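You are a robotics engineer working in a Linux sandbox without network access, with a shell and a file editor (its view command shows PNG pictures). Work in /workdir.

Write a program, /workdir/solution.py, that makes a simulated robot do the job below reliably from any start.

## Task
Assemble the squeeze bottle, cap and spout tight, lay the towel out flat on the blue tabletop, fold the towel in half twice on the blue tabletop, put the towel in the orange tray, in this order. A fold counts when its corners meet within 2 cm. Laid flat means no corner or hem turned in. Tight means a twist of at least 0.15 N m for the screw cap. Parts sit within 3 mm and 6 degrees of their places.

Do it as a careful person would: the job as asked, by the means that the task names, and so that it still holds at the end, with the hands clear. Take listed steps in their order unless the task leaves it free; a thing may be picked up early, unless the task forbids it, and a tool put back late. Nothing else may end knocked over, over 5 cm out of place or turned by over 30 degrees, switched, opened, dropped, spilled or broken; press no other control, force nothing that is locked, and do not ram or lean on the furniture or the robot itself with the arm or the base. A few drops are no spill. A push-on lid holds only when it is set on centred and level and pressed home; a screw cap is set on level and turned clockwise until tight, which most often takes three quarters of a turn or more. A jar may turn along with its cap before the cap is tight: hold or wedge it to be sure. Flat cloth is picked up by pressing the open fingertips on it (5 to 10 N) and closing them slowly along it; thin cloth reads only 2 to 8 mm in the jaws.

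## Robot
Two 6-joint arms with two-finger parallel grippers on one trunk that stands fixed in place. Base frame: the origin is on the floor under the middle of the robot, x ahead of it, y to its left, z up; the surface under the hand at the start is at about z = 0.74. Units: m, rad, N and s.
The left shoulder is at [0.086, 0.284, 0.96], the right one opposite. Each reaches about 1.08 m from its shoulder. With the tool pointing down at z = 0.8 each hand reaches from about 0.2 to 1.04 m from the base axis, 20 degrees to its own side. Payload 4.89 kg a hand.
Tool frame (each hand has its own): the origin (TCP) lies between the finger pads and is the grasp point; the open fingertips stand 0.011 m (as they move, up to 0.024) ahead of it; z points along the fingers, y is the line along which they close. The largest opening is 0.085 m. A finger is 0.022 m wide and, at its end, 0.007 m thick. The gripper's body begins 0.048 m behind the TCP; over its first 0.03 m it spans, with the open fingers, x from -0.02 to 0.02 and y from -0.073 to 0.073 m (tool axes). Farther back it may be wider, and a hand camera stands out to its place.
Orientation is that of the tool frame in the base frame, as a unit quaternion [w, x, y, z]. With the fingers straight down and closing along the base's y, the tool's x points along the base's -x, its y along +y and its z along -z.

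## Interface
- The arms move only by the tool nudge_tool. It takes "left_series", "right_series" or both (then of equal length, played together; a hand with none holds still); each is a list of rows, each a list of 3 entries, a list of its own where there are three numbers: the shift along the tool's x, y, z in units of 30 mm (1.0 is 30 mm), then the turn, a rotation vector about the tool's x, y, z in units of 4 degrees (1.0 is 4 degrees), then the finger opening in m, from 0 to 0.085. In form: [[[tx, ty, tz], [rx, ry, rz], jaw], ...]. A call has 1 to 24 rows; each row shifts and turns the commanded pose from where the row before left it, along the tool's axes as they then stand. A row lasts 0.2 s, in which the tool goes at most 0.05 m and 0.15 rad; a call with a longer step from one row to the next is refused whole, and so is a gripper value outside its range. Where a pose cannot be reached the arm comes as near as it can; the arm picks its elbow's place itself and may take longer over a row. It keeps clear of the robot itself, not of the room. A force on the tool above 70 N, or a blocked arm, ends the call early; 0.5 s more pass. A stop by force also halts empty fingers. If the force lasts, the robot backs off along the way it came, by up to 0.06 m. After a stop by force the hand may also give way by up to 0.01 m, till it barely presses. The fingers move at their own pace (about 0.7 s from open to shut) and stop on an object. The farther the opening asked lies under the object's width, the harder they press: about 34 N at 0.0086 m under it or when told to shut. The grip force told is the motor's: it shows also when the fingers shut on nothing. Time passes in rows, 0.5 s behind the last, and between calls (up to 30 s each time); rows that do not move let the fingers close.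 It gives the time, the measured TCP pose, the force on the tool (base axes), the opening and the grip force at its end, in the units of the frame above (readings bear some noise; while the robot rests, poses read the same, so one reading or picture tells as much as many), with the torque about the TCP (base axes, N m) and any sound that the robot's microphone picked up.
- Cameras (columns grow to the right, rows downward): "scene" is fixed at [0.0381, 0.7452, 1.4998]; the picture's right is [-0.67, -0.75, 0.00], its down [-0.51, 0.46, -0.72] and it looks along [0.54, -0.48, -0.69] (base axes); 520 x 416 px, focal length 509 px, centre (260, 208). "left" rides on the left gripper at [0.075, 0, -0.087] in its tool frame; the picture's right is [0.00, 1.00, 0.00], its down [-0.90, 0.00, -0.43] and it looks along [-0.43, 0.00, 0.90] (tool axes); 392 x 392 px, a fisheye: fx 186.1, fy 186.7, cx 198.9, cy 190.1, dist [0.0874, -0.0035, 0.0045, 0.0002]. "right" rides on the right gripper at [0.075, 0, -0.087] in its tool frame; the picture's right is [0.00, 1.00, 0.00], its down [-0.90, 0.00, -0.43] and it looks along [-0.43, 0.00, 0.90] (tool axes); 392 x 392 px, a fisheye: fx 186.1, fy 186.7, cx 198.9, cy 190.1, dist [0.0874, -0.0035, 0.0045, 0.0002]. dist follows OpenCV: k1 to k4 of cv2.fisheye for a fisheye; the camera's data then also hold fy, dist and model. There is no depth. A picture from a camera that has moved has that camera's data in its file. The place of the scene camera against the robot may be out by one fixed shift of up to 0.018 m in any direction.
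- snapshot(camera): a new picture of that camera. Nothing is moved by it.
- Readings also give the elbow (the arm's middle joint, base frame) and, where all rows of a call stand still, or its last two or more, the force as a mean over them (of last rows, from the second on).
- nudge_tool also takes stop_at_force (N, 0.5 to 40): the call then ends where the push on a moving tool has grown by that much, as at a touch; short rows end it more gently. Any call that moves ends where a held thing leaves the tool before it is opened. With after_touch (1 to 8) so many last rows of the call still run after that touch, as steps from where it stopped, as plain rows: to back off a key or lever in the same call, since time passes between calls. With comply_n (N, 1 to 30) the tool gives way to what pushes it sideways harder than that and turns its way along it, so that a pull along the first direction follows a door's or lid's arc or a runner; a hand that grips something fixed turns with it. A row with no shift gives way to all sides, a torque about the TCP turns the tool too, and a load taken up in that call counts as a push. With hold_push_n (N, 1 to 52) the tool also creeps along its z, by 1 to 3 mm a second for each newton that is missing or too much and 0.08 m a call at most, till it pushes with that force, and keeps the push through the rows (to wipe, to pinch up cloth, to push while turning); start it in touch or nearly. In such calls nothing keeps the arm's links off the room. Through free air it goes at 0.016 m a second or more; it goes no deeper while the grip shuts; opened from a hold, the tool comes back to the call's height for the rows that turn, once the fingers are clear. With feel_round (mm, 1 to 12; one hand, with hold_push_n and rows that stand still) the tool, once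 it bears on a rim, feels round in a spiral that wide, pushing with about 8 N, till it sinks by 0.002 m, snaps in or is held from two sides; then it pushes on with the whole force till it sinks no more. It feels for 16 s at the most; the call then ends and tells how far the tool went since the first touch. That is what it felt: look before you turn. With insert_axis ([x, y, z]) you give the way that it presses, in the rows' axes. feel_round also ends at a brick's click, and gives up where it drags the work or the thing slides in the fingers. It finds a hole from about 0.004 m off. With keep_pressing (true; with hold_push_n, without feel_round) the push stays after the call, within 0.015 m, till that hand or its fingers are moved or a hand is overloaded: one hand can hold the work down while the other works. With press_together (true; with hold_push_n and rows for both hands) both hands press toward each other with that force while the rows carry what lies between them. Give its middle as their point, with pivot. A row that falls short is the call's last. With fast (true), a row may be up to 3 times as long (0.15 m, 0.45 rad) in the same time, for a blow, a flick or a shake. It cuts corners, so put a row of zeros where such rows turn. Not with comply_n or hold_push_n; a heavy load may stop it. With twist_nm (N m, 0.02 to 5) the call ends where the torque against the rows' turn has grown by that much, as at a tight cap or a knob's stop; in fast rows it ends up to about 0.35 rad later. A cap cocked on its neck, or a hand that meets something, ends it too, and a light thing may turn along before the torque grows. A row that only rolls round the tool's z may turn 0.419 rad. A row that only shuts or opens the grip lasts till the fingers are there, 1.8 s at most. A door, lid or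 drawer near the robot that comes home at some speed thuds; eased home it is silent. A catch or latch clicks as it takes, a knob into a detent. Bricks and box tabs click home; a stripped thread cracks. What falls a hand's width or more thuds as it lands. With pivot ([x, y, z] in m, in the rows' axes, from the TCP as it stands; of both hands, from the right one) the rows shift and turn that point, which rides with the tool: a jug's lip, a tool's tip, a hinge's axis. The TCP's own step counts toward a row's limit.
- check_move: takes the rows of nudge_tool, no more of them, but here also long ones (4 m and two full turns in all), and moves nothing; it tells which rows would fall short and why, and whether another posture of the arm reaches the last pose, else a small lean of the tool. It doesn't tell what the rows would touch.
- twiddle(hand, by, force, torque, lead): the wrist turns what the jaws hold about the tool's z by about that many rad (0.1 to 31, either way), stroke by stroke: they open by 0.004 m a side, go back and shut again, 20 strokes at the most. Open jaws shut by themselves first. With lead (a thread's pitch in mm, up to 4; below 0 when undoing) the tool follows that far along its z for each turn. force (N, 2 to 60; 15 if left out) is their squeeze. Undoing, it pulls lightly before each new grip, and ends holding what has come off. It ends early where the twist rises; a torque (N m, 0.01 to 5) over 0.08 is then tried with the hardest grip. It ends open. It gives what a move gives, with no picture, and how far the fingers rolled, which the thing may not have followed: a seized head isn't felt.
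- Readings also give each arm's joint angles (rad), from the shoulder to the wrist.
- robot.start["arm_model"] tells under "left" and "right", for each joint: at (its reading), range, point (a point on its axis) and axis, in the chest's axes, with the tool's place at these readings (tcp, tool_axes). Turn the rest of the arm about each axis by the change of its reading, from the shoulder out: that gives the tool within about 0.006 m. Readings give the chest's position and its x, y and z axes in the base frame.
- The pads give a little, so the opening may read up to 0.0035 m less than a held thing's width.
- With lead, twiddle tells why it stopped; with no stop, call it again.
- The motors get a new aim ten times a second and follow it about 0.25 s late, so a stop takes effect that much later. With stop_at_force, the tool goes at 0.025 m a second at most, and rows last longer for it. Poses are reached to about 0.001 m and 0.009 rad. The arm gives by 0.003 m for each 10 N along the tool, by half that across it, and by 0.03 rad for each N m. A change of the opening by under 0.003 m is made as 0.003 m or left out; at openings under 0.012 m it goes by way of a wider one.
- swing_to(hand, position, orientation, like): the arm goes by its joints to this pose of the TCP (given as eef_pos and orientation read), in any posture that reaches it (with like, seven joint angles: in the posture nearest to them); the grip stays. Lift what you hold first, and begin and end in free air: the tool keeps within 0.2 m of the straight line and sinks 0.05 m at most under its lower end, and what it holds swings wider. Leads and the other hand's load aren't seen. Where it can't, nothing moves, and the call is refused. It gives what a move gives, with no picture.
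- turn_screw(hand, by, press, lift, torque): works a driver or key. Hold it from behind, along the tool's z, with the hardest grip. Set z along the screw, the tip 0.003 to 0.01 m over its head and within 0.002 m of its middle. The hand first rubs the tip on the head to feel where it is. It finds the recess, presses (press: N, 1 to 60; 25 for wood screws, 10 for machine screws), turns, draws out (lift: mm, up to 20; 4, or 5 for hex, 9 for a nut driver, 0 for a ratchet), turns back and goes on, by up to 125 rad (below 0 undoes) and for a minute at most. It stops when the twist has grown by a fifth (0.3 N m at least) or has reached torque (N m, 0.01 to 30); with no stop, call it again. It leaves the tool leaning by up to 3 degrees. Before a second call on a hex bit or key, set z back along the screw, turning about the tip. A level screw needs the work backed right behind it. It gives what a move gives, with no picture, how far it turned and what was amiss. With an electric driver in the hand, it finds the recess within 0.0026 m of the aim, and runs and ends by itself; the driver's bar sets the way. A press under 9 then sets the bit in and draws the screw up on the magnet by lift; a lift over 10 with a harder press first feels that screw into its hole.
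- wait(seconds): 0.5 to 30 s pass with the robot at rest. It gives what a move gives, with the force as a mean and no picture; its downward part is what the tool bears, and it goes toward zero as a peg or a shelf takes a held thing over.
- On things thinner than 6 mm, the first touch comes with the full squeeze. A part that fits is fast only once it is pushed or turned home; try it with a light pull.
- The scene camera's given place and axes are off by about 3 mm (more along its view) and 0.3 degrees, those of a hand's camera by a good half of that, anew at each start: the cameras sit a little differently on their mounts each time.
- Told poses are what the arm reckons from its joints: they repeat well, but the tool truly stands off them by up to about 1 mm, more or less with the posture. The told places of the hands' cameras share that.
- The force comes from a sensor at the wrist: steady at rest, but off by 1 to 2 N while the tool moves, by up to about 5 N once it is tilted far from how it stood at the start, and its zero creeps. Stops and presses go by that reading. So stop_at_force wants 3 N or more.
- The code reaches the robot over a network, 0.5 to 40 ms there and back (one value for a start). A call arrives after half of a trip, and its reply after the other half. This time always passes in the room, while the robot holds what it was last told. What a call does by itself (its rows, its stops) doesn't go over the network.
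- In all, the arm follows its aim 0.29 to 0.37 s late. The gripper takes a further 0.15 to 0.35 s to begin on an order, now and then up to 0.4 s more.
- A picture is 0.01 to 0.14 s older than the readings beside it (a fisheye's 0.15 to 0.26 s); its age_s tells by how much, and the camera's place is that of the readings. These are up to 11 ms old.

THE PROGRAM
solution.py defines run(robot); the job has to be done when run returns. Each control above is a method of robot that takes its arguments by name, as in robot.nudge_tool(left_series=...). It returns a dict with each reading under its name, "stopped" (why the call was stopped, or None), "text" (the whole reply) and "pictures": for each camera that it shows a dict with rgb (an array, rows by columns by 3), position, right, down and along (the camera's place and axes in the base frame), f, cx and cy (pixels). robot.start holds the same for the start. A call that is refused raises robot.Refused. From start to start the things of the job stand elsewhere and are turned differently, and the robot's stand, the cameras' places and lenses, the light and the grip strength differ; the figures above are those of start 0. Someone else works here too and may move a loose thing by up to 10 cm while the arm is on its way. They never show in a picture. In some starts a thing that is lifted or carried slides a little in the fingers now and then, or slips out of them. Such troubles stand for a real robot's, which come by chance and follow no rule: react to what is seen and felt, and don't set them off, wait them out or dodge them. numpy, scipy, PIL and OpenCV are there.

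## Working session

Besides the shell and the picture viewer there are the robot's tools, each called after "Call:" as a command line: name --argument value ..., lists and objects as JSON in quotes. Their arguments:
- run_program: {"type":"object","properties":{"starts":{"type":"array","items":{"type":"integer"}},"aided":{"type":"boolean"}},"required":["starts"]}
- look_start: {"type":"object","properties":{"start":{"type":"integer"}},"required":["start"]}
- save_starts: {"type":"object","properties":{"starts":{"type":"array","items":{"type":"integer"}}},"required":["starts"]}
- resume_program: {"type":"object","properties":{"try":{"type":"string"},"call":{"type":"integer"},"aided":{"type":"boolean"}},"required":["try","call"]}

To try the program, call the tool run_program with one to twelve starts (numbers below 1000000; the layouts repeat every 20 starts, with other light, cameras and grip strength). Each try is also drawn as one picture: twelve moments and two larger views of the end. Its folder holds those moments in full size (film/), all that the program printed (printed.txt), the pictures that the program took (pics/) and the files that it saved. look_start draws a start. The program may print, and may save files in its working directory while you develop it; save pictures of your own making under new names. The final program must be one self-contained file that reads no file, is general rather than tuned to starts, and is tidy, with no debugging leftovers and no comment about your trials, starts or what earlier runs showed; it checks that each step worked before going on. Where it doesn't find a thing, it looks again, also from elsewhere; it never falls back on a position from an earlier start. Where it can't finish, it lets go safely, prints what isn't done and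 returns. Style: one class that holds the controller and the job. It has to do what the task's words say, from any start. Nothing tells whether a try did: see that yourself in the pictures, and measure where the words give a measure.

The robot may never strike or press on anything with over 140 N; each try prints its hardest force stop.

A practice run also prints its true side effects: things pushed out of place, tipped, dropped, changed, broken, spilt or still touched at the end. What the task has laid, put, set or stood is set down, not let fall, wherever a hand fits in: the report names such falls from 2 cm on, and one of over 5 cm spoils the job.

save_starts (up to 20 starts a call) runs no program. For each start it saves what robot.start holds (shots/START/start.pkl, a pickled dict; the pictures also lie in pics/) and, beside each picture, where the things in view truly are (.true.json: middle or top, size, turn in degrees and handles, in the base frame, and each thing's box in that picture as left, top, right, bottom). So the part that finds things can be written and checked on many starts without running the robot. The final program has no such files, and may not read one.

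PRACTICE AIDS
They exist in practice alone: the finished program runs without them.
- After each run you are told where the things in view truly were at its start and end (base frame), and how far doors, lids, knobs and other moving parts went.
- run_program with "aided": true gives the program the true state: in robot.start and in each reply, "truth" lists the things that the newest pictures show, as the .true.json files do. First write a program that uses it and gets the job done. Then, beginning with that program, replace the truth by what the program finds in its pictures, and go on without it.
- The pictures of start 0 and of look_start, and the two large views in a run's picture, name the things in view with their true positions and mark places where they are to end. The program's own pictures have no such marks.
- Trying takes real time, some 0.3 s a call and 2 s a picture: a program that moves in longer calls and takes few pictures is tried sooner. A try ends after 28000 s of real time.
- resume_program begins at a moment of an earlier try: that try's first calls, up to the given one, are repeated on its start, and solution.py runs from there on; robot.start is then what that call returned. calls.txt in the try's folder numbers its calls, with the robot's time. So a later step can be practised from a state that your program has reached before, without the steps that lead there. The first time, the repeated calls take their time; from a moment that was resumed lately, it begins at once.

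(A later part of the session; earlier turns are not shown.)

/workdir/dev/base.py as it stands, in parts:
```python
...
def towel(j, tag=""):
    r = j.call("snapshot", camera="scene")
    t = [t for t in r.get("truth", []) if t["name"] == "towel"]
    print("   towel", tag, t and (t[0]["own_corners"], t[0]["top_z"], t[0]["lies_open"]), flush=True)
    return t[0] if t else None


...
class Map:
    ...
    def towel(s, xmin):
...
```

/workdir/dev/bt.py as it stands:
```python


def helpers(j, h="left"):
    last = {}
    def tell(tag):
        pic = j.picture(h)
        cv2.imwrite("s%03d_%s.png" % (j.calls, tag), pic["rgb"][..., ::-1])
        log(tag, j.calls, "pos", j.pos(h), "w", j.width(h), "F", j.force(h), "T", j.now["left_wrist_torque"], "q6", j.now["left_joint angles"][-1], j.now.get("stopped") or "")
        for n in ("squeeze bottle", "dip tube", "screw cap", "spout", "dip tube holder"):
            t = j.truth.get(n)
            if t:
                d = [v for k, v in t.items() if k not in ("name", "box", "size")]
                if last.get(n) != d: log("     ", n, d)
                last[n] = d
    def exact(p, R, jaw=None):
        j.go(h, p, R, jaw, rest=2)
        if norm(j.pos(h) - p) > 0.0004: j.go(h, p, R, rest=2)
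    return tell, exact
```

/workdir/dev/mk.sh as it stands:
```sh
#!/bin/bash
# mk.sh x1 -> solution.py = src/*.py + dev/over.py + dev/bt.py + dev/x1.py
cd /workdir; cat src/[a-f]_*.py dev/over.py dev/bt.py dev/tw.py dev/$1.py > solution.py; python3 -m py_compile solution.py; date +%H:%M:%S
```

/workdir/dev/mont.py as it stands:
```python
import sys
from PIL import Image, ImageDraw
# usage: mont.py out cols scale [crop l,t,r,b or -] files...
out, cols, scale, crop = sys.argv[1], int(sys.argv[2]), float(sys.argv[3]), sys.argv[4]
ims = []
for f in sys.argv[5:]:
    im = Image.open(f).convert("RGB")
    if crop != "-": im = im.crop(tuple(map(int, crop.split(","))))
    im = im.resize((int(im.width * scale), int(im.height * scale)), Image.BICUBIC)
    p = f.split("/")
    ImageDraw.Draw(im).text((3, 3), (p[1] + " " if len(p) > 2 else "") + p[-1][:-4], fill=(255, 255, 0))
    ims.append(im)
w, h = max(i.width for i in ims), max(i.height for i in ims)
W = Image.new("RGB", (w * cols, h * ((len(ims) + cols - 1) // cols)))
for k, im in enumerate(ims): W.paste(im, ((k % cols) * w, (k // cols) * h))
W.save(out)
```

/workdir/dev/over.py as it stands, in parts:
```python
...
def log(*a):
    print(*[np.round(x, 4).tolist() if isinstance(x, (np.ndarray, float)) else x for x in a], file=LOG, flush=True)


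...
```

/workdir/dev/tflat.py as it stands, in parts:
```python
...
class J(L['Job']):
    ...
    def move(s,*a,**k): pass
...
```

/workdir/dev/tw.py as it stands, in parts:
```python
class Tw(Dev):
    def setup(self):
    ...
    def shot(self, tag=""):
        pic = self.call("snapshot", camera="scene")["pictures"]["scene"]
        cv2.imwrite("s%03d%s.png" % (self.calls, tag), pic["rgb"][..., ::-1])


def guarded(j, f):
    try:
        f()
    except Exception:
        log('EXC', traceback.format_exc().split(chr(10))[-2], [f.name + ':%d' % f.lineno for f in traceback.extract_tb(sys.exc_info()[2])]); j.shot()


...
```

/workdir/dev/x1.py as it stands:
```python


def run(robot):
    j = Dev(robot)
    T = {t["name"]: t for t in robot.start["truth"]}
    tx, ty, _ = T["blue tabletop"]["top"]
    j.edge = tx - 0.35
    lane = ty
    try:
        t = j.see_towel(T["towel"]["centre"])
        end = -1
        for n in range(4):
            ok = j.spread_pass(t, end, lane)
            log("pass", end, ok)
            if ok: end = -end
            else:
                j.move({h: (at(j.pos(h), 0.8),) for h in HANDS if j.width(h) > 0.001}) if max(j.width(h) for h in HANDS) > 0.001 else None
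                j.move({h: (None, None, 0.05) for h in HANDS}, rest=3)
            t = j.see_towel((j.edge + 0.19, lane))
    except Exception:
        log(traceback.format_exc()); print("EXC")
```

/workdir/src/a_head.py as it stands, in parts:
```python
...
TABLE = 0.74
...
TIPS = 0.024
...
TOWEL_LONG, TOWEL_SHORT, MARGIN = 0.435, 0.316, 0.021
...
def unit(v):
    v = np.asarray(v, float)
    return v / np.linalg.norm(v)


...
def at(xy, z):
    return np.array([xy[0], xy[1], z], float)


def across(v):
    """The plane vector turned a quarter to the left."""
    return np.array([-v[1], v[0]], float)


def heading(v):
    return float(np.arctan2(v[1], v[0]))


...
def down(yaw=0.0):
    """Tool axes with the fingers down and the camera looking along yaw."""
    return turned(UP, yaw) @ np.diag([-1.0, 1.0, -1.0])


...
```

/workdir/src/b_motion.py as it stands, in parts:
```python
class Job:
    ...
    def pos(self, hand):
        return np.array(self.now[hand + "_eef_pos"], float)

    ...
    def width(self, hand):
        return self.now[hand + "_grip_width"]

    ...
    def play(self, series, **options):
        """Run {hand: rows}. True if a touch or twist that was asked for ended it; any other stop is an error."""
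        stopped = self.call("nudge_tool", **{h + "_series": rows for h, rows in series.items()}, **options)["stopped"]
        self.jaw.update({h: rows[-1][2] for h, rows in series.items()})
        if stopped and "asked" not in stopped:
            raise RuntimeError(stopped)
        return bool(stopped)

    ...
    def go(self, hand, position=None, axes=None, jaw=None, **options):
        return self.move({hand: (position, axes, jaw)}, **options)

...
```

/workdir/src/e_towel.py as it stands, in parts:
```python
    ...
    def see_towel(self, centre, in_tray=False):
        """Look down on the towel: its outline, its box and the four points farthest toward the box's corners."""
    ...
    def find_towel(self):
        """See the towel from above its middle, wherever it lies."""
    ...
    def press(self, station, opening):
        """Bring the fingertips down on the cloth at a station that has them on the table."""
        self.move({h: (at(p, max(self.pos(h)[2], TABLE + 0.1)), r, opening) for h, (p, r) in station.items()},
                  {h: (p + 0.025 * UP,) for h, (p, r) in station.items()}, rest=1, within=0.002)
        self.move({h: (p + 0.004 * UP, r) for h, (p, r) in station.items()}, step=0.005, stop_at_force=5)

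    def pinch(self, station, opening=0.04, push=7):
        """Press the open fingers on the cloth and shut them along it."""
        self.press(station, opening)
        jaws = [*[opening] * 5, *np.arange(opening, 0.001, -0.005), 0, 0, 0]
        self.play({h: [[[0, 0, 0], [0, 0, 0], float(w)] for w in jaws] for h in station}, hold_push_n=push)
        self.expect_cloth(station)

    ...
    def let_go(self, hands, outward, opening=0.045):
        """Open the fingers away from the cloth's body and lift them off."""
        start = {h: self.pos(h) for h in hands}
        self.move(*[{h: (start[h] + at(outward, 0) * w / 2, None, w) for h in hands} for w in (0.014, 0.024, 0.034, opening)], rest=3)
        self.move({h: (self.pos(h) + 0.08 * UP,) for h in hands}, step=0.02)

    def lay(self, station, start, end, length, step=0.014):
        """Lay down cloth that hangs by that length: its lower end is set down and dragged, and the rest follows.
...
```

View /tmp/a.png

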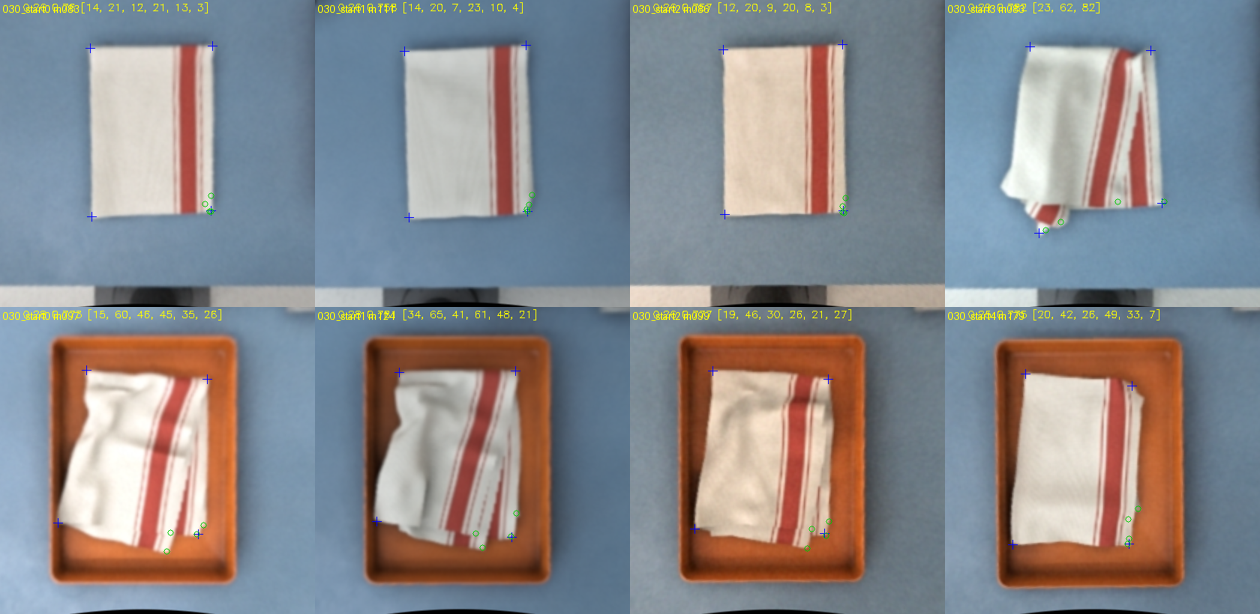

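```bash
cd /workdir
cat > dev/y9.py <<'EOF'


class T2(Tw):
    def put2(self, towel, a, b, diag, opening=0.045, push=9, slant=1.0, drag=0.0):
        hand, tray = "right", self.places["tray"]
        c = towel.corners
        centre = np.mean(list(c.values()), axis=0)
        side = int(np.sign((towel.view.xy[towel.stripes].mean(0) - centre) @ towel.left))
        spot = c[-1, side] + a * towel.far - side * b * towel.left
        off = np.array([(spot - centre) @ towel.far, (spot - centre) @ towel.left])
        way = unit(spot - centre)
        shut = way if diag else -towel.far
        self.pinch({hand: (at(spot, TABLE + TIPS), down(heading(-across(shut))))}, opening, push)
        length = 0.218 - a - opening / 2 + 0.25 * abs(off[1]) + 0.01
        end = tray.middle + off[0] * tray.axis + off[1] * across(tray.axis)
        way2 = unit(off[0] * tray.axis + slant * off[1] * across(tray.axis))
        axes = down(heading(-across(way2 if diag else -tray.axis)))
        start = end - (length + 0.02 + drag) * way2
        self.move({hand: (at(spot - 0.1 * way, TABLE + TIPS + length),)},
                  {hand: (at(spot - 0.12 * way, TABLE + TIPS + length + 0.08),)}, step=0.015)
        self.shot("hang")
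        self.move({hand: (at(start, TABLE + TIPS + length + 0.08), axes)}, step=0.02)
        self.lay(lambda p, height: {hand: (at(p, TABLE + TIPS + 0.008 + height), axes)}, start, end, length)


def run(robot):
    j = T2(robot); j.setup()
    def f():
        t = j.find_towel()
        j.put2(t, *VAR)
        t = j.see_towel(j.places["tray"].middle, in_tray=True)
        log("END", j.now["time"])
    guarded(j, f)
VAR = (0.042, 0.045, False)
EOF
dev/mk.sh y9
```

```text
07:34:16
```

Call:
resume_program --try "030_start2" --call 86 --aided true

```text
start 2: the program ran to its end; ended at 287 s after 17 calls; force stops 0; side effects: none; picture: runs/031_start2/film.png
truly, at the start (base frame, m): squeeze bottle middle [0.644, 0.335, 0.804], turned -56.0 degrees; dip tube middle [0.761, 0.293, 0.806], turned -125.0 degrees; screw cap middle [0.47, 0.34, 0.752], turned -121.0 degrees; spout middle [0.727, 0.251, 0.806], turned -125.0 degrees; towel middle [0.616, 0.037, 0.759], its own corners [[0.534, 0.012, 0.741], [0.553, -0.058, 0.752], [0.684, 0.139, 0.741], [0.577, 0.173, 0.741]], 29% lying open; blue tabletop top [0.72, 0.0, 0.74], turned 90.0 degrees; tray top [0.61, -0.365, 0.744], turned -90.0 degrees; dip tube holder middle [0.747, 0.273, 0.765], turned -125.0 degrees; orange tray middle [0.61, -0.365, 0.757], turned -90.0 degrees
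truly, at the end (base frame, m): squeeze bottle middle [0.644, 0.335, 0.804], turned -56.0 degrees; dip tube middle [0.761, 0.293, 0.806], turned -125.0 degrees; screw cap middle [0.47, 0.34, 0.752], turned -121.0 degrees; spout middle [0.727, 0.251, 0.806], turned -125.0 degrees; towel middle [0.63, -0.267, 0.762], its own corners [[0.557, -0.158, 0.742], [0.559, -0.148, 0.743], [0.598, -0.257, 0.781], [0.566, -0.44, 0.746]], 32% lying open; blue tabletop top [0.72, 0.0, 0.74], turned 90.0 degrees; tray top [0.61, -0.365, 0.744], turned -90.0 degrees; orange tray middle [0.61, -0.365, 0.757], turned -90.0 degrees; stoppers carton middle [0.87, -0.45, 0.767], turned -84.0 degrees; washed medium beaker middle [0.978, -0.35, 0.787], turned -77.0 degrees; ph strips carton middle [0.84, -0.6, 0.755], turned -87.0 degrees; washed large beaker middle [0.99, -0.46, 0.796], turned -66.0 degrees; washed medium beaker middle [0.99, -0.26, 0.787], turned -88.0 degrees; washed small beaker middle [0.978, -0.17, 0.776], turned -99.0 degrees
```

```bash
cd /workdir; cat runs/031_start2/log.txt; ls runs/031_start2
```

```text
see 2 t 245 0.26 0.757 [12, 20, 9, 20, 8, 3] [[12, -3, -1], [1, 2, 0], [-8, -1, -1], [-7, 2, 1]]
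  pinch 5 [('r', 0.0043)]
see 17 t 287 0.32 0.82 [10] [0.742, 0.743, 0.781, 0.746]
END 287.4
calls.txt
film
film.png
log.txt
m002.png
m017.png
p002.pkl
p017.pkl
pics
printed.txt
s009hang.png
solution.py
trace.txt
```

View /workdir/runs/031_start2/film.png

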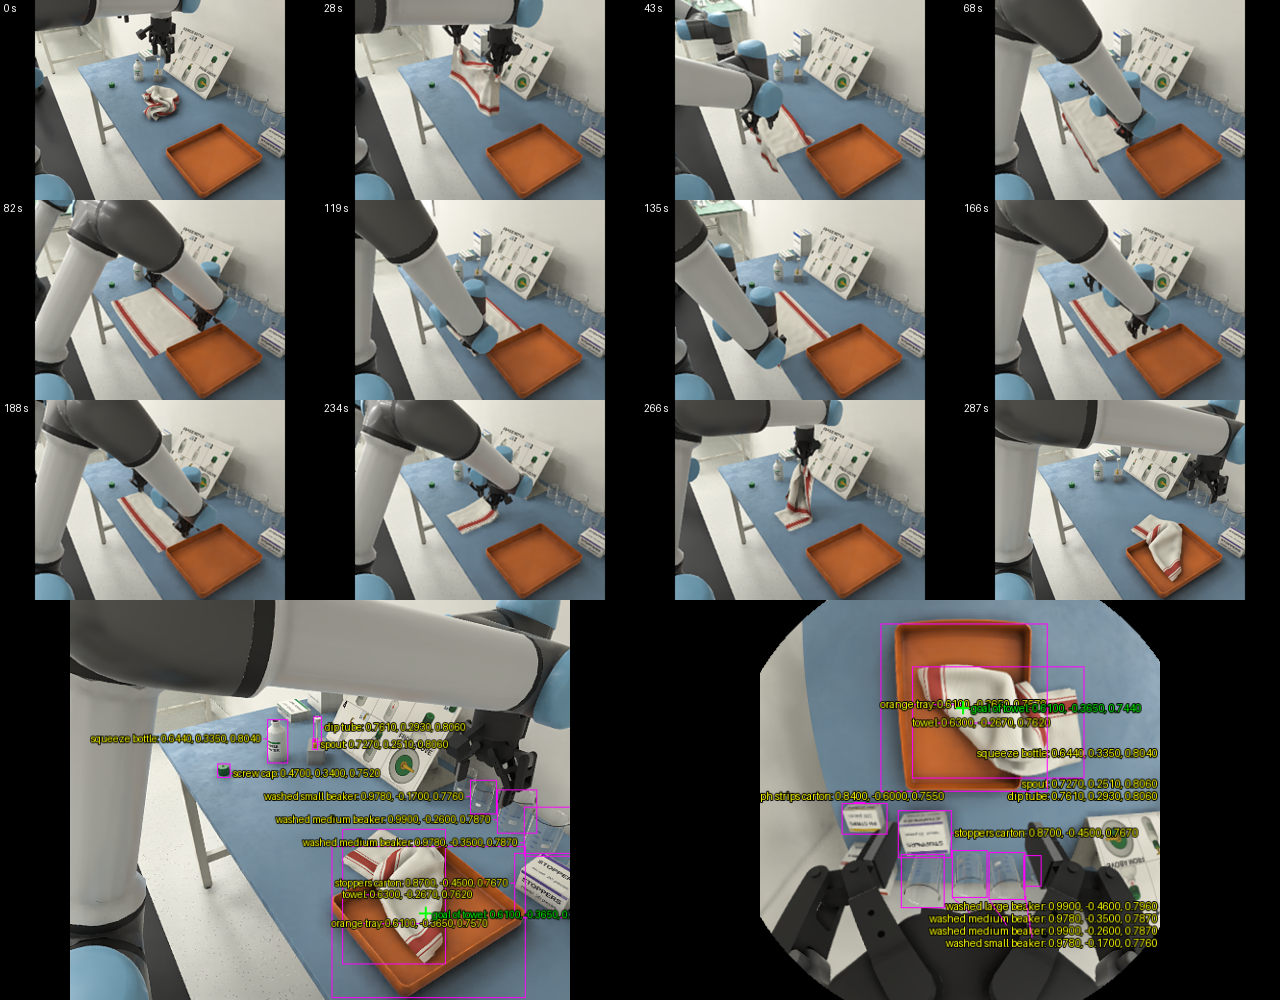

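```bash
cd /workdir && cat > dev/y9.py <<'EOF'


class T2(Tw):
    def scoop(self, hand, spot, inward, opening=0.042, push=8):
        axes = down(heading(across(inward)))
        self.press({hand: (at(spot - inward * opening / 2, TABLE + TIPS), axes)}, opening)
        sense = float(np.sign(axes[:2, 1] @ inward))
        jaws = [*[opening] * 4, *np.repeat(np.arange(opening, 0.0115, -0.005), 2), 0.005, 0.005, 0.005]
        rows = [[[0, sense * (old - new) / 2 / 0.03, 0], [0, 0, 0], float(new if new > 0.01 else 0.0)] for old, new in zip([opening] + jaws, jaws)]
        self.play({hand: rows}, hold_push_n=push)
        log("scoop", self.width(hand), self.pos(hand), spot)

    def put2(self, towel, end_, d, aside):
        hand, tray = "right", self.places["tray"]
        c = towel.corners
        rim, along = (c[end_, 1] + c[end_, -1]) / 2, unit(c[end_, 1] - c[end_, -1])
        inward = end_ * across(along)
        centre = np.mean(list(c.values()), axis=0)
        side = int(np.sign((towel.view.xy[towel.stripes].mean(0) - centre) @ towel.left))
        spot = rim + d * inward + aside * side * along
        self.scoop(hand, spot, inward)
        length, axes = TOWEL_LONG / 2 - d - 0.005, down(heading(across(-end_ * tray.axis)))
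        end = tray.middle + end_ * (0.109 - d) * tray.axis + aside * side * across(tray.axis)
        start = end - end_ * (length + 0.01) * tray.axis
        self.move({hand: (at(spot + 0.1 * inward, TABLE + TIPS + length),)},
                  {hand: (at(spot + 0.12 * inward, TABLE + TIPS + length + 0.07),)}, step=0.015)
        self.shot("hang")
        self.move({hand: (at(start, TABLE + TIPS + length + 0.07), axes)}, step=0.015)
        self.lay(lambda p, height: {hand: (at(p, TABLE + TIPS + 0.006 + height), axes)}, start, end, length)


def run(robot):
    j = T2(robot); j.setup()
    def f():
        t = j.find_towel()
        j.put2(t, *VAR)
        t = j.see_towel(j.places["tray"].middle, in_tray=True)
        log("END", j.now["time"])
    guarded(j, f)
VAR = (1, 0.028, 0.0)
EOF
dev/mk.sh y9
```

```text
07:49:14
```

Call:
resume_program --try "030_start2" --call 86 --aided true

```text
start 2: the program ran to its end; ended at 282 s after 15 calls; force stops 0; side effects: none; picture: runs/032_start2/film.png
truly, at the start (base frame, m): squeeze bottle middle [0.644, 0.335, 0.804], turned -56.0 degrees; dip tube middle [0.761, 0.293, 0.806], turned -125.0 degrees; screw cap middle [0.47, 0.34, 0.752], turned -121.0 degrees; spout middle [0.727, 0.251, 0.806], turned -125.0 degrees; towel middle [0.616, 0.037, 0.759], its own corners [[0.534, 0.012, 0.741], [0.553, -0.058, 0.752], [0.684, 0.139, 0.741], [0.577, 0.173, 0.741]], 29% lying open; blue tabletop top [0.72, 0.0, 0.74], turned 90.0 degrees; tray top [0.61, -0.365, 0.744], turned -90.0 degrees; dip tube holder middle [0.747, 0.273, 0.765], turned -125.0 degrees; orange tray middle [0.61, -0.365, 0.757], turned -90.0 degrees
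truly, at the end (base frame, m): squeeze bottle middle [0.644, 0.335, 0.804], turned -56.0 degrees; dip tube middle [0.761, 0.293, 0.806], turned -125.0 degrees; screw cap middle [0.47, 0.34, 0.752], turned -121.0 degrees; spout middle [0.727, 0.251, 0.806], turned -125.0 degrees; towel middle [0.605, -0.363, 0.749], its own corners [[0.535, -0.447, 0.746], [0.519, -0.44, 0.746], [0.49, -0.437, 0.745], [0.489, -0.433, 0.745]], 26% lying open; blue tabletop top [0.72, 0.0, 0.74], turned 90.0 degrees; tray top [0.61, -0.365, 0.744], turned -90.0 degrees; orange tray middle [0.61, -0.365, 0.757], turned -90.0 degrees; stoppers carton middle [0.87, -0.45, 0.767], turned -84.0 degrees; washed medium beaker middle [0.978, -0.35, 0.787], turned -77.0 degrees; ph strips carton middle [0.84, -0.6, 0.755], turned -87.0 degrees; washed large beaker middle [0.99, -0.46, 0.796], turned -66.0 degrees; washed medium beaker middle [0.99, -0.26, 0.787], turned -88.0 degrees; washed small beaker middle [0.978, -0.17, 0.776], turned -99.0 degrees; bottle labels carton middle [0.98, -0.61, 0.785], turned -90.0 degrees
```

```bash
cd /workdir; cat runs/032_start2/log.txt; cut -c1-200 runs/032_start2/trace.txt | head -6; python3 dev/mont.py /tmp/a.png 2 1 - runs/032_start2/s*hang.png $(ls runs/032_start2/m*.png | tail -1)
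```

```text
see 2 t 245 0.26 0.757 [12, 20, 9, 20, 8, 3] [[12, -3, -1], [1, 2, 0], [-8, -1, -1], [-7, 2, 1]]
scoop 0.0064 [0.6587, -0.0287, 0.7675] [0.6541, -0.0289]
see 15 t 282 0.26 0.778 [17, 46, 29, 48, 31, 4] [[27, -8, 0], [11, -1, 0], [-18, 2, -1], [-19, 6, -1]]
END 281.9
1 nudge_tool t=244.9 {} | l [0.3996, 0.52, 1.0402] F[0.0, -0.1, -0.1] T[0.0, -0.01, -0.01] w0.0853 | r [0.6143, -0.0134, 1.0203] F[-0.1, 0.1, -0.6] T[-0.03, -0.01, -0.01] w0.0853 []
3 nudge_tool t=250.0 {} | r [0.6754, -0.0274, 0.7891] F[-0.2, -0.3, 0.0] T[0.04, -0.01, 0.02] w0.0423 []
4 nudge_tool t=251.7 {'stop_at_force': 5} | r [0.6752, -0.028, 0.7682] F[-0.3, 0.0, -0.2] T[-0.01, -0.03, 0.04] w0.0423 []
5 nudge_tool t=256.5 {'hold_push_n': 8} | r [0.6587, -0.0287, 0.7675] F[1.9, 0.2, 7.4] T[-0.04, -0.03, 0.03] w0.0064 []
6 nudge_tool t=261.0 {} | r [0.5325, -0.0337, 1.0146] F[0.7, 0.4, -0.8] T[-0.04, -0.02, 0.01] w0.0049 []
8 nudge_tool t=266.4 {} | r [0.4951, -0.3648, 1.0188] F[0.5, 0.2, -0.6] T[-0.02, -0.01, 0.01] w0.0043 []
```

View /tmp/a.png

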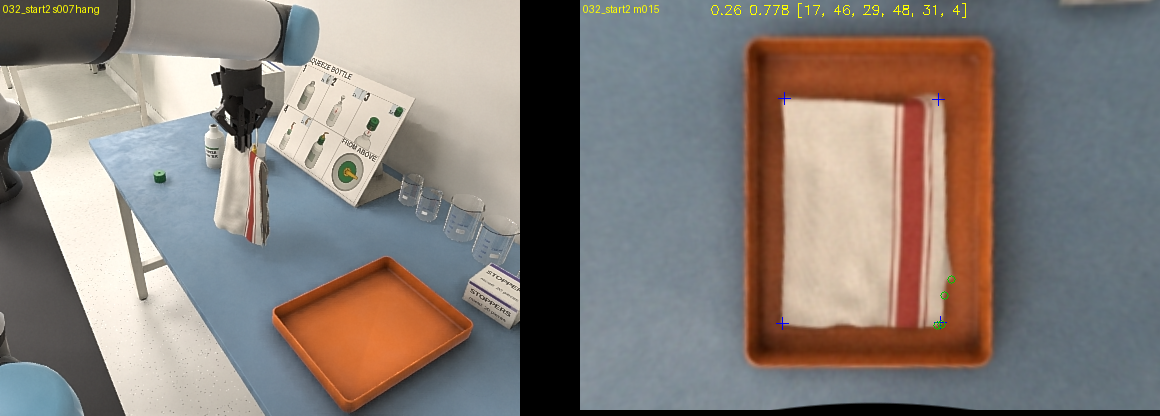

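```bash
cd /workdir && sed -i 's/^VAR = .*/VAR = (-1, 0.034, 0.025)/' dev/y9.py && sed -i 's/self.scoop(hand, spot, inward)/self.scoop(hand, spot, inward, 0.047)/' dev/y9.py && dev/mk.sh y9
```

```text
07:53:27
```

Call:
resume_program --try "030_start2" --call 86 --aided true

```text
start 2: the program ran to its end; ended at 283 s after 15 calls; force stops 0; side effects: none; picture: runs/033_start2/film.png
truly, at the start (base frame, m): squeeze bottle middle [0.644, 0.335, 0.804], turned -56.0 degrees; dip tube middle [0.761, 0.293, 0.806], turned -125.0 degrees; screw cap middle [0.47, 0.34, 0.752], turned -121.0 degrees; spout middle [0.727, 0.251, 0.806], turned -125.0 degrees; towel middle [0.616, 0.037, 0.759], its own corners [[0.534, 0.012, 0.741], [0.553, -0.058, 0.752], [0.684, 0.139, 0.741], [0.577, 0.173, 0.741]], 29% lying open; blue tabletop top [0.72, 0.0, 0.74], turned 90.0 degrees; tray top [0.61, -0.365, 0.744], turned -90.0 degrees; dip tube holder middle [0.747, 0.273, 0.765], turned -125.0 degrees; orange tray middle [0.61, -0.365, 0.757], turned -90.0 degrees
truly, at the end (base frame, m): squeeze bottle middle [0.644, 0.335, 0.804], turned -56.0 degrees; dip tube middle [0.761, 0.293, 0.806], turned -125.0 degrees; screw cap middle [0.47, 0.34, 0.752], turned -121.0 degrees; spout middle [0.727, 0.251, 0.806], turned -125.0 degrees; towel middle [0.632, -0.322, 0.755], its own corners [[0.56, -0.225, 0.747], [0.564, -0.216, 0.743], [0.505, -0.443, 0.745], [0.501, -0.441, 0.746]], 35% lying open; blue tabletop top [0.72, 0.0, 0.74], turned 90.0 degrees; tray top [0.61, -0.365, 0.744], turned -90.0 degrees; orange tray middle [0.61, -0.365, 0.757], turned -90.0 degrees; stoppers carton middle [0.87, -0.45, 0.767], turned -84.0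 degrees; washed medium beaker middle [0.978, -0.35, 0.787], turned -77.0 degrees; ph strips carton middle [0.84, -0.6, 0.755], turned -87.0 degrees; washed large beaker middle [0.99, -0.46, 0.796], turned -66.0 degrees; washed medium beaker middle [0.99, -0.26, 0.787], turned -88.0 degrees; washed small beaker middle [0.978, -0.17, 0.776], turned -99.0 degrees
```

```bash
cd /workdir; cat runs/033_start2/log.txt; cut -c1-200 runs/033_start2/trace.txt | tail -n +4 | head -3; python3 dev/mont.py /tmp/a.png 2 1 - runs/033_start2/s*hang.png $(ls runs/033_start2/m*.png | tail -1)
```

```text
see 2 t 245 0.26 0.757 [12, 20, 9, 20, 8, 3] [[12, -3, -1], [1, 2, 0], [-8, -1, -1], [-7, 2, 1]]
scoop 0.0061 [0.4939, -0.052, 0.7681] [0.4958, -0.0527]
see 15 t 282 0.35 0.786 [11, 5] [0.747, 0.743, 0.745, 0.746]
END 282.5
5 nudge_tool t=256.9 {'hold_push_n': 8} | r [0.4939, -0.052, 0.7681] F[-2.6, -0.5, 8.2] T[-0.06, -0.02, 0.03] w0.0061 []
6 nudge_tool t=261.4 {} | r [0.6162, -0.0513, 1.0086] F[-0.7, -0.2, -0.8] T[0.02, -0.13, 0.02] w0.0061 []
8 nudge_tool t=267.0 {} | r [0.7232, -0.3898, 1.0141] F[-0.4, 0.4, -0.7] T[-0.06, -0.04, 0.04] w0.0061 []
```

View /tmp/a.png

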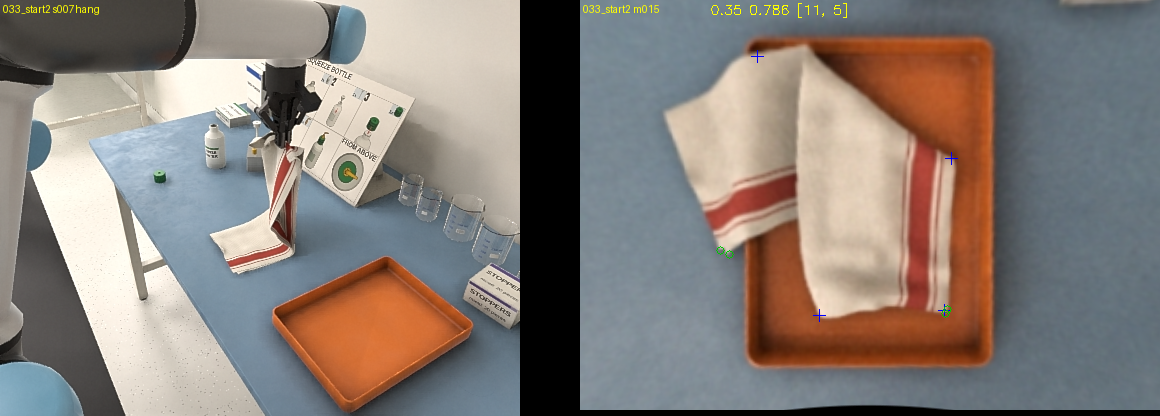

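```bash
cd /workdir && sed -i 's/^VAR = .*/VAR = (-1, 0.054, 0.025)/' dev/y9.py && sed -i 's/self.scoop(hand, spot, inward, 0.047)/self.scoop(hand, spot, inward, 0.0625)/; s/np.repeat(np.arange(opening, 0.0115, -0.005), 2)/np.arange(opening, 0.0115, -0.0033)/' dev/y9.py && dev/mk.sh y9
```

```text
07:56:18
```

Call:
resume_program --try "030_start2" --call 86 --aided true

```text
start 2: the program ran to its end; ended at 282 s after 15 calls; force stops 0; side effects: none; picture: runs/034_start2/film.png
truly, at the start (base frame, m): squeeze bottle middle [0.644, 0.335, 0.804], turned -56.0 degrees; dip tube middle [0.761, 0.293, 0.806], turned -125.0 degrees; screw cap middle [0.47, 0.34, 0.752], turned -121.0 degrees; spout middle [0.727, 0.251, 0.806], turned -125.0 degrees; towel middle [0.616, 0.037, 0.759], its own corners [[0.534, 0.012, 0.741], [0.553, -0.058, 0.752], [0.684, 0.139, 0.741], [0.577, 0.173, 0.741]], 29% lying open; blue tabletop top [0.72, 0.0, 0.74], turned 90.0 degrees; tray top [0.61, -0.365, 0.744], turned -90.0 degrees; dip tube holder middle [0.747, 0.273, 0.765], turned -125.0 degrees; orange tray middle [0.61, -0.365, 0.757], turned -90.0 degrees
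truly, at the end (base frame, m): squeeze bottle middle [0.644, 0.335, 0.804], turned -56.0 degrees; dip tube middle [0.761, 0.293, 0.806], turned -125.0 degrees; screw cap middle [0.47, 0.34, 0.752], turned -121.0 degrees; spout middle [0.727, 0.251, 0.806], turned -125.0 degrees; towel middle [0.626, -0.381, 0.752], its own corners [[0.669, -0.419, 0.746], [0.532, -0.439, 0.745], [0.518, -0.438, 0.745], [0.518, -0.441, 0.747]], 24% lying open; blue tabletop top [0.72, 0.0, 0.74], turned 90.0 degrees; tray top [0.61, -0.365, 0.744], turned -90.0 degrees; orange tray middle [0.61, -0.365, 0.757], turned -90.0 degrees; stoppers carton middle [0.87, -0.45, 0.767], turned -84.0 degrees; washed medium beaker middle [0.978, -0.35, 0.787], turned -77.0 degrees; ph strips carton middle [0.84, -0.6, 0.755], turned -87.0 degrees; washed large beaker middle [0.99, -0.46, 0.796], turned -66.0 degrees; washed medium beaker middle [0.99, -0.26, 0.787], turned -88.0 degrees; washed small beaker middle [0.978, -0.17, 0.776], turned -99.0 degrees; bottle labels carton middle [0.98, -0.61, 0.785], turned -90.0 degrees
```

```bash
cd /workdir; cat runs/034_start2/log.txt; cut -c1-200 runs/034_start2/trace.txt | tail -n +4 | head -3; python3 dev/mont.py /tmp/a.png 2 1 - runs/034_start2/s*hang.png $(ls runs/034_start2/m*.png | tail -1)
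```

```text
see 2 t 245 0.26 0.757 [12, 20, 9, 20, 8, 3] [[12, -3, -1], [1, 2, 0], [-8, -1, -1], [-7, 2, 1]]
scoop 0.0113 [0.5124, -0.0521, 0.7674] [0.5158, -0.0522]
see 15 t 282 0.24 0.775 [14, 14, 4] [0.746, 0.745, 0.745, 0.747]
END 282.1
5 nudge_tool t=257.0 {'hold_push_n': 8} | r [0.5124, -0.0521, 0.7674] F[-3.0, 0.6, 7.4] T[0.02, -0.07, 0.03] w0.0113 []
6 nudge_tool t=261.3 {} | r [0.6371, -0.048, 0.9886] F[-0.5, 0.1, -0.8] T[-0.01, -0.06, -0.01] w0.0061 []
8 nudge_tool t=267.0 {} | r [0.7229, -0.3897, 0.9942] F[-0.3, 0.2, -0.6] T[-0.04, -0.02, 0.02] w0.0061 []
```

View /tmp/a.png

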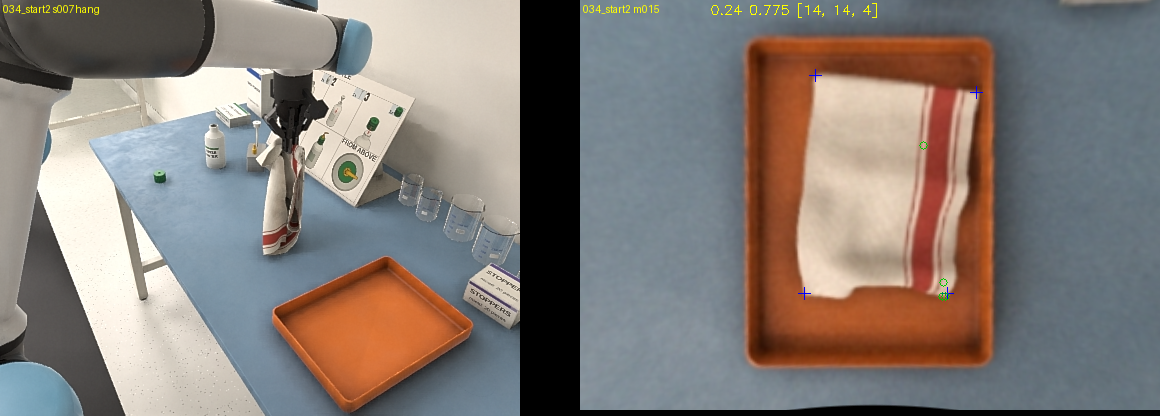

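```bash
cd /workdir && python3 - <<'EOF'
import re
s=open('dev/y9.py').read()
s=s.replace('self.scoop(hand, spot, inward, 0.0625)','self.scoop(hand, spot, inward, 0.042); self.tr("scooped")').replace('np.arange(opening, 0.0115, -0.0033)','np.repeat(np.arange(opening, 0.0115, -0.005), 2)')
s=s.replace('''        self.lay(lambda p, height: {hand: (at(p, TABLE + TIPS + 0.006 + height), axes)}, start, end, length)''','''        L = length
        self.tr("hang")
        for dx, h in PATH(L):
            self.go(hand, at(start + dx * tray.axis, TABLE + TIPS + 0.006 + h), step=0.014, rest=1)
            self.tr("%.3f %.3f" % (dx, h))
        self.let_go([hand], tray.axis)
    def tr(self, tag):
        self.shot(tag.replace(" ", "_"))
        own = np.array(self.truth["towel"]["own_corners"])
        log(tag, self.pos("right")[0], self.width("right"), (own.mean(0) * 1000).round(), ((own - own.mean(0)) * 1000).round().astype(int).T.tolist())''')
s=re.sub(r'VAR = .*','VAR = (1, 0.028, 0.0)\nPATH = lambda L: [(0, L+.03), (.01, L+.01), (.06, L-.02), (.07, L-.04), (.10, L-.07), (.13, L-.10), (.155, L-.125), (.17, L-.145), (.18, L-.165), (.183, .008)]',s)
open('dev/y9.py','w').write(s)
EOF
dev/mk.sh y9
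```

```text
07:59:31
```

Call:
resume_program --try "030_start2" --call 86 --aided true

```text
start 2: the program ran to its end; ended at 290 s after 35 calls; force stops 0; side effects: none; picture: runs/035_start2/film.png
truly, at the start (base frame, m): squeeze bottle middle [0.644, 0.335, 0.804], turned -56.0 degrees; dip tube middle [0.761, 0.293, 0.806], turned -125.0 degrees; screw cap middle [0.47, 0.34, 0.752], turned -121.0 degrees; spout middle [0.727, 0.251, 0.806], turned -125.0 degrees; towel middle [0.616, 0.037, 0.759], its own corners [[0.534, 0.012, 0.741], [0.553, -0.058, 0.752], [0.684, 0.139, 0.741], [0.577, 0.173, 0.741]], 29% lying open; blue tabletop top [0.72, 0.0, 0.74], turned 90.0 degrees; tray top [0.61, -0.365, 0.744], turned -90.0 degrees; dip tube holder middle [0.747, 0.273, 0.765], turned -125.0 degrees; orange tray middle [0.61, -0.365, 0.757], turned -90.0 degrees
truly, at the end (base frame, m): squeeze bottle middle [0.644, 0.335, 0.804], turned -56.0 degrees; dip tube middle [0.761, 0.293, 0.806], turned -125.0 degrees; screw cap middle [0.47, 0.34, 0.752], turned -121.0 degrees; spout middle [0.727, 0.251, 0.806], turned -125.0 degrees; towel middle [0.602, -0.362, 0.75], its own corners [[0.539, -0.446, 0.746], [0.518, -0.438, 0.746], [0.489, -0.439, 0.748], [0.486, -0.421, 0.745]], 26% lying open; blue tabletop top [0.72, 0.0, 0.74], turned 90.0 degrees; tray top [0.61, -0.365, 0.744], turned -90.0 degrees; orange tray middle [0.61, -0.365, 0.757], turned -90.0 degrees; stoppers carton middle [0.87, -0.45, 0.767], turned -84.0 degrees; washed medium beaker middle [0.978, -0.35, 0.787], turned -77.0 degrees; ph strips carton middle [0.84, -0.6, 0.755], turned -87.0 degrees; washed large beaker middle [0.99, -0.46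, 0.796], turned -66.0 degrees; washed medium beaker middle [0.99, -0.26, 0.787], turned -88.0 degrees; washed small beaker middle [0.978, -0.17, 0.776], turned -99.0 degrees; bottle labels carton middle [0.98, -0.61, 0.785], turned -90.0 degrees
```

```bash
cd /workdir; cat runs/035_start2/log.txt; python3 dev/mont.py /tmp/a.png 5 1.3 300,130,500,380 $(ls runs/035_start2/s0*.png | tail -10)
```

```text
see 2 t 245 0.26 0.757 [12, 20, 9, 20, 8, 3] [[12, -3, -1], [1, 2, 0], [-8, -1, -1], [-7, 2, 1]]
scoop 0.0064 [0.6588, -0.0286, 0.7673] [0.6541, -0.0289]
scooped 0.6588 0.0064 [470.0, -108.0, 742.0] [[13, 1, -8, -6], [-3, 2, 0, 2], [-1, 0, 0, 2]]
hang 0.4967 0.0043 [501.0, -430.0, 790.0] [[3, 4, -4, -4], [-3, 2, -2, 3], [5, -1, -4, -1]]
0.000 0.214 0.4967 0.0043 [499.0, -426.0, 755.0] [[7, 6, -3, -12], [-5, -1, -2, 7], [6, 0, -4, -2]]
0.010 0.195 0.5066 0.0043 [509.0, -429.0, 747.0] [[24, 8, -10, -21], [-8, -2, -5, 15], [0, -2, 4, -2]]
0.060 0.165 0.5563 0.0043 [511.0, -432.0, 746.0] [[28, 7, -10, -23], [-10, 1, -10, 19], [1, -1, 1, -1]]
0.070 0.144 0.5667 0.0043 [511.0, -434.0, 746.0] [[28, 7, -11, -23], [-9, 1, -9, 17], [1, -1, 1, -1]]
0.100 0.114 0.5963 0.0043 [510.0, -434.0, 746.0] [[30, 9, -17, -22], [-9, -1, -6, 17], [0, -1, 1, -1]]
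0.130 0.084 0.6261 0.0043 [510.0, -434.0, 746.0] [[30, 9, -18, -22], [-10, -2, -5, 17], [0, -1, 1, -1]]
0.155 0.059 0.6516 0.0043 [509.0, -434.0, 746.0] [[30, 9, -18, -21], [-11, -3, -5, 18], [0, -1, 1, -1]]
0.170 0.040 0.6665 0.0043 [508.0, -435.0, 746.0] [[31, 10, -18, -21], [-10, -3, -4, 18], [0, 0, 1, -1]]
0.180 0.019 0.6766 0.0043 [508.0, -435.0, 746.0] [[31, 10, -19, -21], [-11, -3, -4, 18], [0, 0, 1, -1]]
0.183 0.008 0.6795 0.0049 [508.0, -436.0, 746.0] [[31, 10, -19, -22], [-10, -2, -3, 15], [0, 0, 1, -1]]
see 35 t 290 0.26 0.783 [22, 51, 29, 59, 36, 18] [[31, -10, 0], [10, -2, 0], [-19, -3, 2], [-22, 15, -1]]
END 289.7
```

View /tmp/a.png

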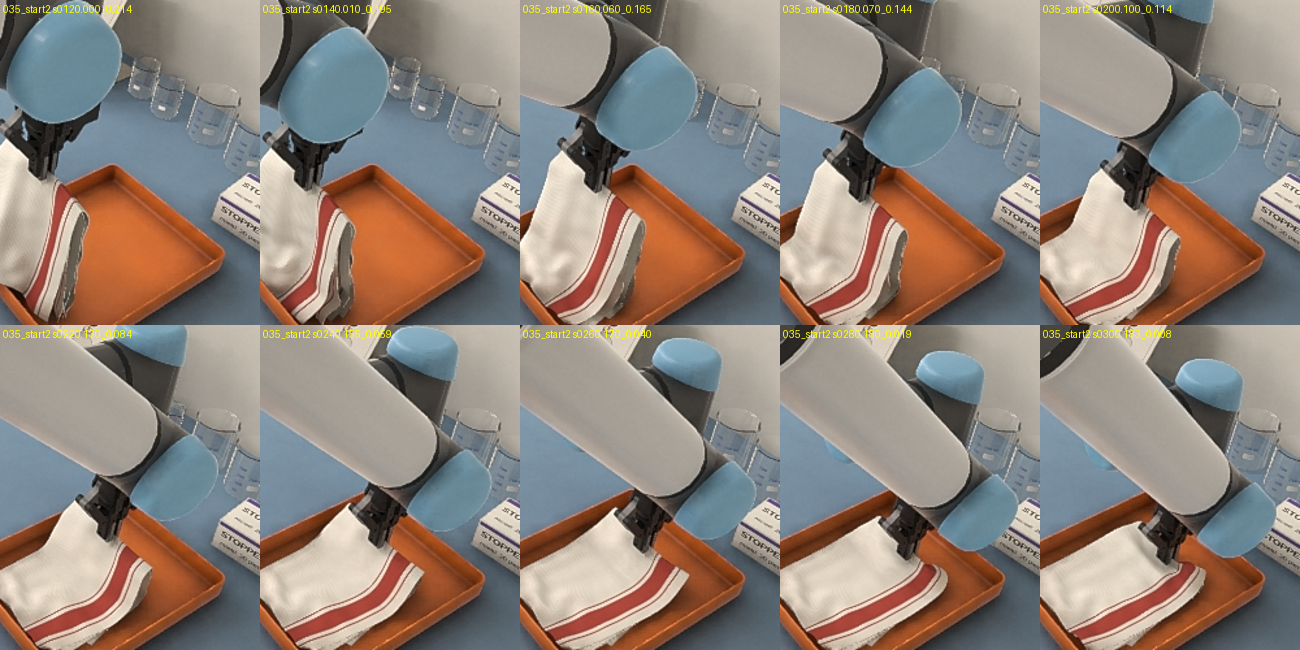

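```bash
cd /workdir && python3 - <<'EOF'
import re
s=open('dev/y9.py').read()
s=s.replace('start = end - end_ * (length + 0.01) * tray.axis','start = tray.middle - 0.18 * tray.axis').replace('TIPS + length + 0.07','TIPS + length + 0.08')
s=re.sub(r'PATH = .*','PATH = lambda L: [(0, .215), (.07, .20), (.14, .16), (.18, .12), (.215, .075), (.245, .045), (.275, .03), (.28, .012)]',s)
open('dev/y9.py','w').write(s)
EOF
dev/mk.sh y9
```

```text
08:04:31
```

Call:
resume_program --try "030_start2" --call 86 --aided true

```text
start 2: the program ran to its end; ended at 292 s after 33 calls; force stops 0; side effects: none; picture: runs/036_start2/film.png
truly, at the start (base frame, m): squeeze bottle middle [0.644, 0.335, 0.804], turned -56.0 degrees; dip tube middle [0.761, 0.293, 0.806], turned -125.0 degrees; screw cap middle [0.47, 0.34, 0.752], turned -121.0 degrees; spout middle [0.727, 0.251, 0.806], turned -125.0 degrees; towel middle [0.616, 0.037, 0.759], its own corners [[0.534, 0.012, 0.741], [0.553, -0.058, 0.752], [0.684, 0.139, 0.741], [0.577, 0.173, 0.741]], 29% lying open; blue tabletop top [0.72, 0.0, 0.74], turned 90.0 degrees; tray top [0.61, -0.365, 0.744], turned -90.0 degrees; dip tube holder middle [0.747, 0.273, 0.765], turned -125.0 degrees; orange tray middle [0.61, -0.365, 0.757], turned -90.0 degrees
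truly, at the end (base frame, m): squeeze bottle middle [0.644, 0.335, 0.804], turned -56.0 degrees; dip tube middle [0.761, 0.293, 0.806], turned -125.0 degrees; screw cap middle [0.47, 0.34, 0.752], turned -121.0 degrees; spout middle [0.727, 0.251, 0.806], turned -125.0 degrees; towel middle [0.629, -0.37, 0.747], its own corners [[0.538, -0.455, 0.746], [0.53, -0.448, 0.747], [0.524, -0.447, 0.748], [0.524, -0.441, 0.749]], 26% lying open; blue tabletop top [0.72, 0.0, 0.74], turned 90.0 degrees; tray top [0.621, -0.365, 0.744], turned -90.0 degrees; orange tray middle [0.621, -0.365, 0.757], turned -90.0 degrees; stoppers carton middle [0.87, -0.45, 0.767], turned -84.0 degrees; washed medium beaker middle [0.978, -0.35, 0.787], turned -77.0 degrees; ph strips carton middle [0.84, -0.6, 0.755], turned -87.0 degrees; washed large beaker middle [0.99, -0.46, 0.796], turned -66.0 degrees; washed medium beaker middle [0.99, -0.26, 0.787], turned -88.0 degrees; washed small beaker middle [0.978, -0.17, 0.776], turned -99.0 degrees; bottle labels carton middle [0.98, -0.61, 0.785], turned -90.0 degrees
```

```bash
cd /workdir; cat runs/036_start2/log.txt; python3 dev/mont.py /tmp/a.png 4 1.3 270,130,500,380 $(ls runs/036_start2/s0*.png | tail -8)
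```

```text
see 2 t 245 0.26 0.757 [12, 20, 9, 20, 8, 3] [[12, -3, -1], [1, 2, 0], [-8, -1, -1], [-7, 2, 1]]
scoop 0.0061 [0.6589, -0.0287, 0.7675] [0.6541, -0.029]
scooped 0.6589 0.0061 [470.0, -108.0, 742.0] [[12, 1, -8, -6], [-3, 2, 0, 2], [-1, 0, 0, 2]]
hang 0.4299 0.0043 [432.0, -433.0, 800.0] [[4, 5, -6, -4], [-3, 1, -2, 5], [7, -1, -4, -1]]
0.000 0.215 0.4304 0.0043 [436.0, -434.0, 757.0] [[11, 10, -11, -10], [-3, 0, -2, 6], [6, -1, -4, -2]]
0.070 0.200 0.5003 0.0043 [448.0, -441.0, 750.0] [[5, 3, -4, -4], [-9, -1, 1, 10], [7, 0, -5, -3]]
0.140 0.160 0.5696 0.0043 [442.0, -444.0, 758.0] [[7, 1, -4, -4], [-8, 0, 1, 7], [4, 0, -2, 0]]
0.180 0.120 0.6101 0.0043 [488.0, -450.0, 747.0] [[9, 1, -4, -5], [-7, -1, 1, 7], [-1, 0, 1, 2]]
0.215 0.075 0.6452 0.0043 [488.0, -449.0, 747.0] [[9, 1, -4, -5], [-7, 0, 0, 6], [-1, 0, 1, 2]]
0.245 0.045 0.6746 0.0043 [495.0, -449.0, 747.0] [[8, 1, -5, -5], [-7, 0, 1, 7], [-1, 0, 1, 2]]
0.275 0.030 0.7054 0.0043 [518.0, -448.0, 747.0] [[9, 1, -4, -4], [-7, 0, 1, 7], [-1, 0, 1, 2]]
0.280 0.012 0.7097 0.0043 [518.0, -448.0, 747.0] [[9, 1, -5, -4], [-7, 0, 1, 7], [-1, 0, 1, 2]]
see 33 t 292 0.26 0.76 [11, 16, 6, 20, 9, 6] [[9, -7, -1], [1, 0, 0], [-5, 1, 1], [-5, 7, 2]]
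END 291.5
```

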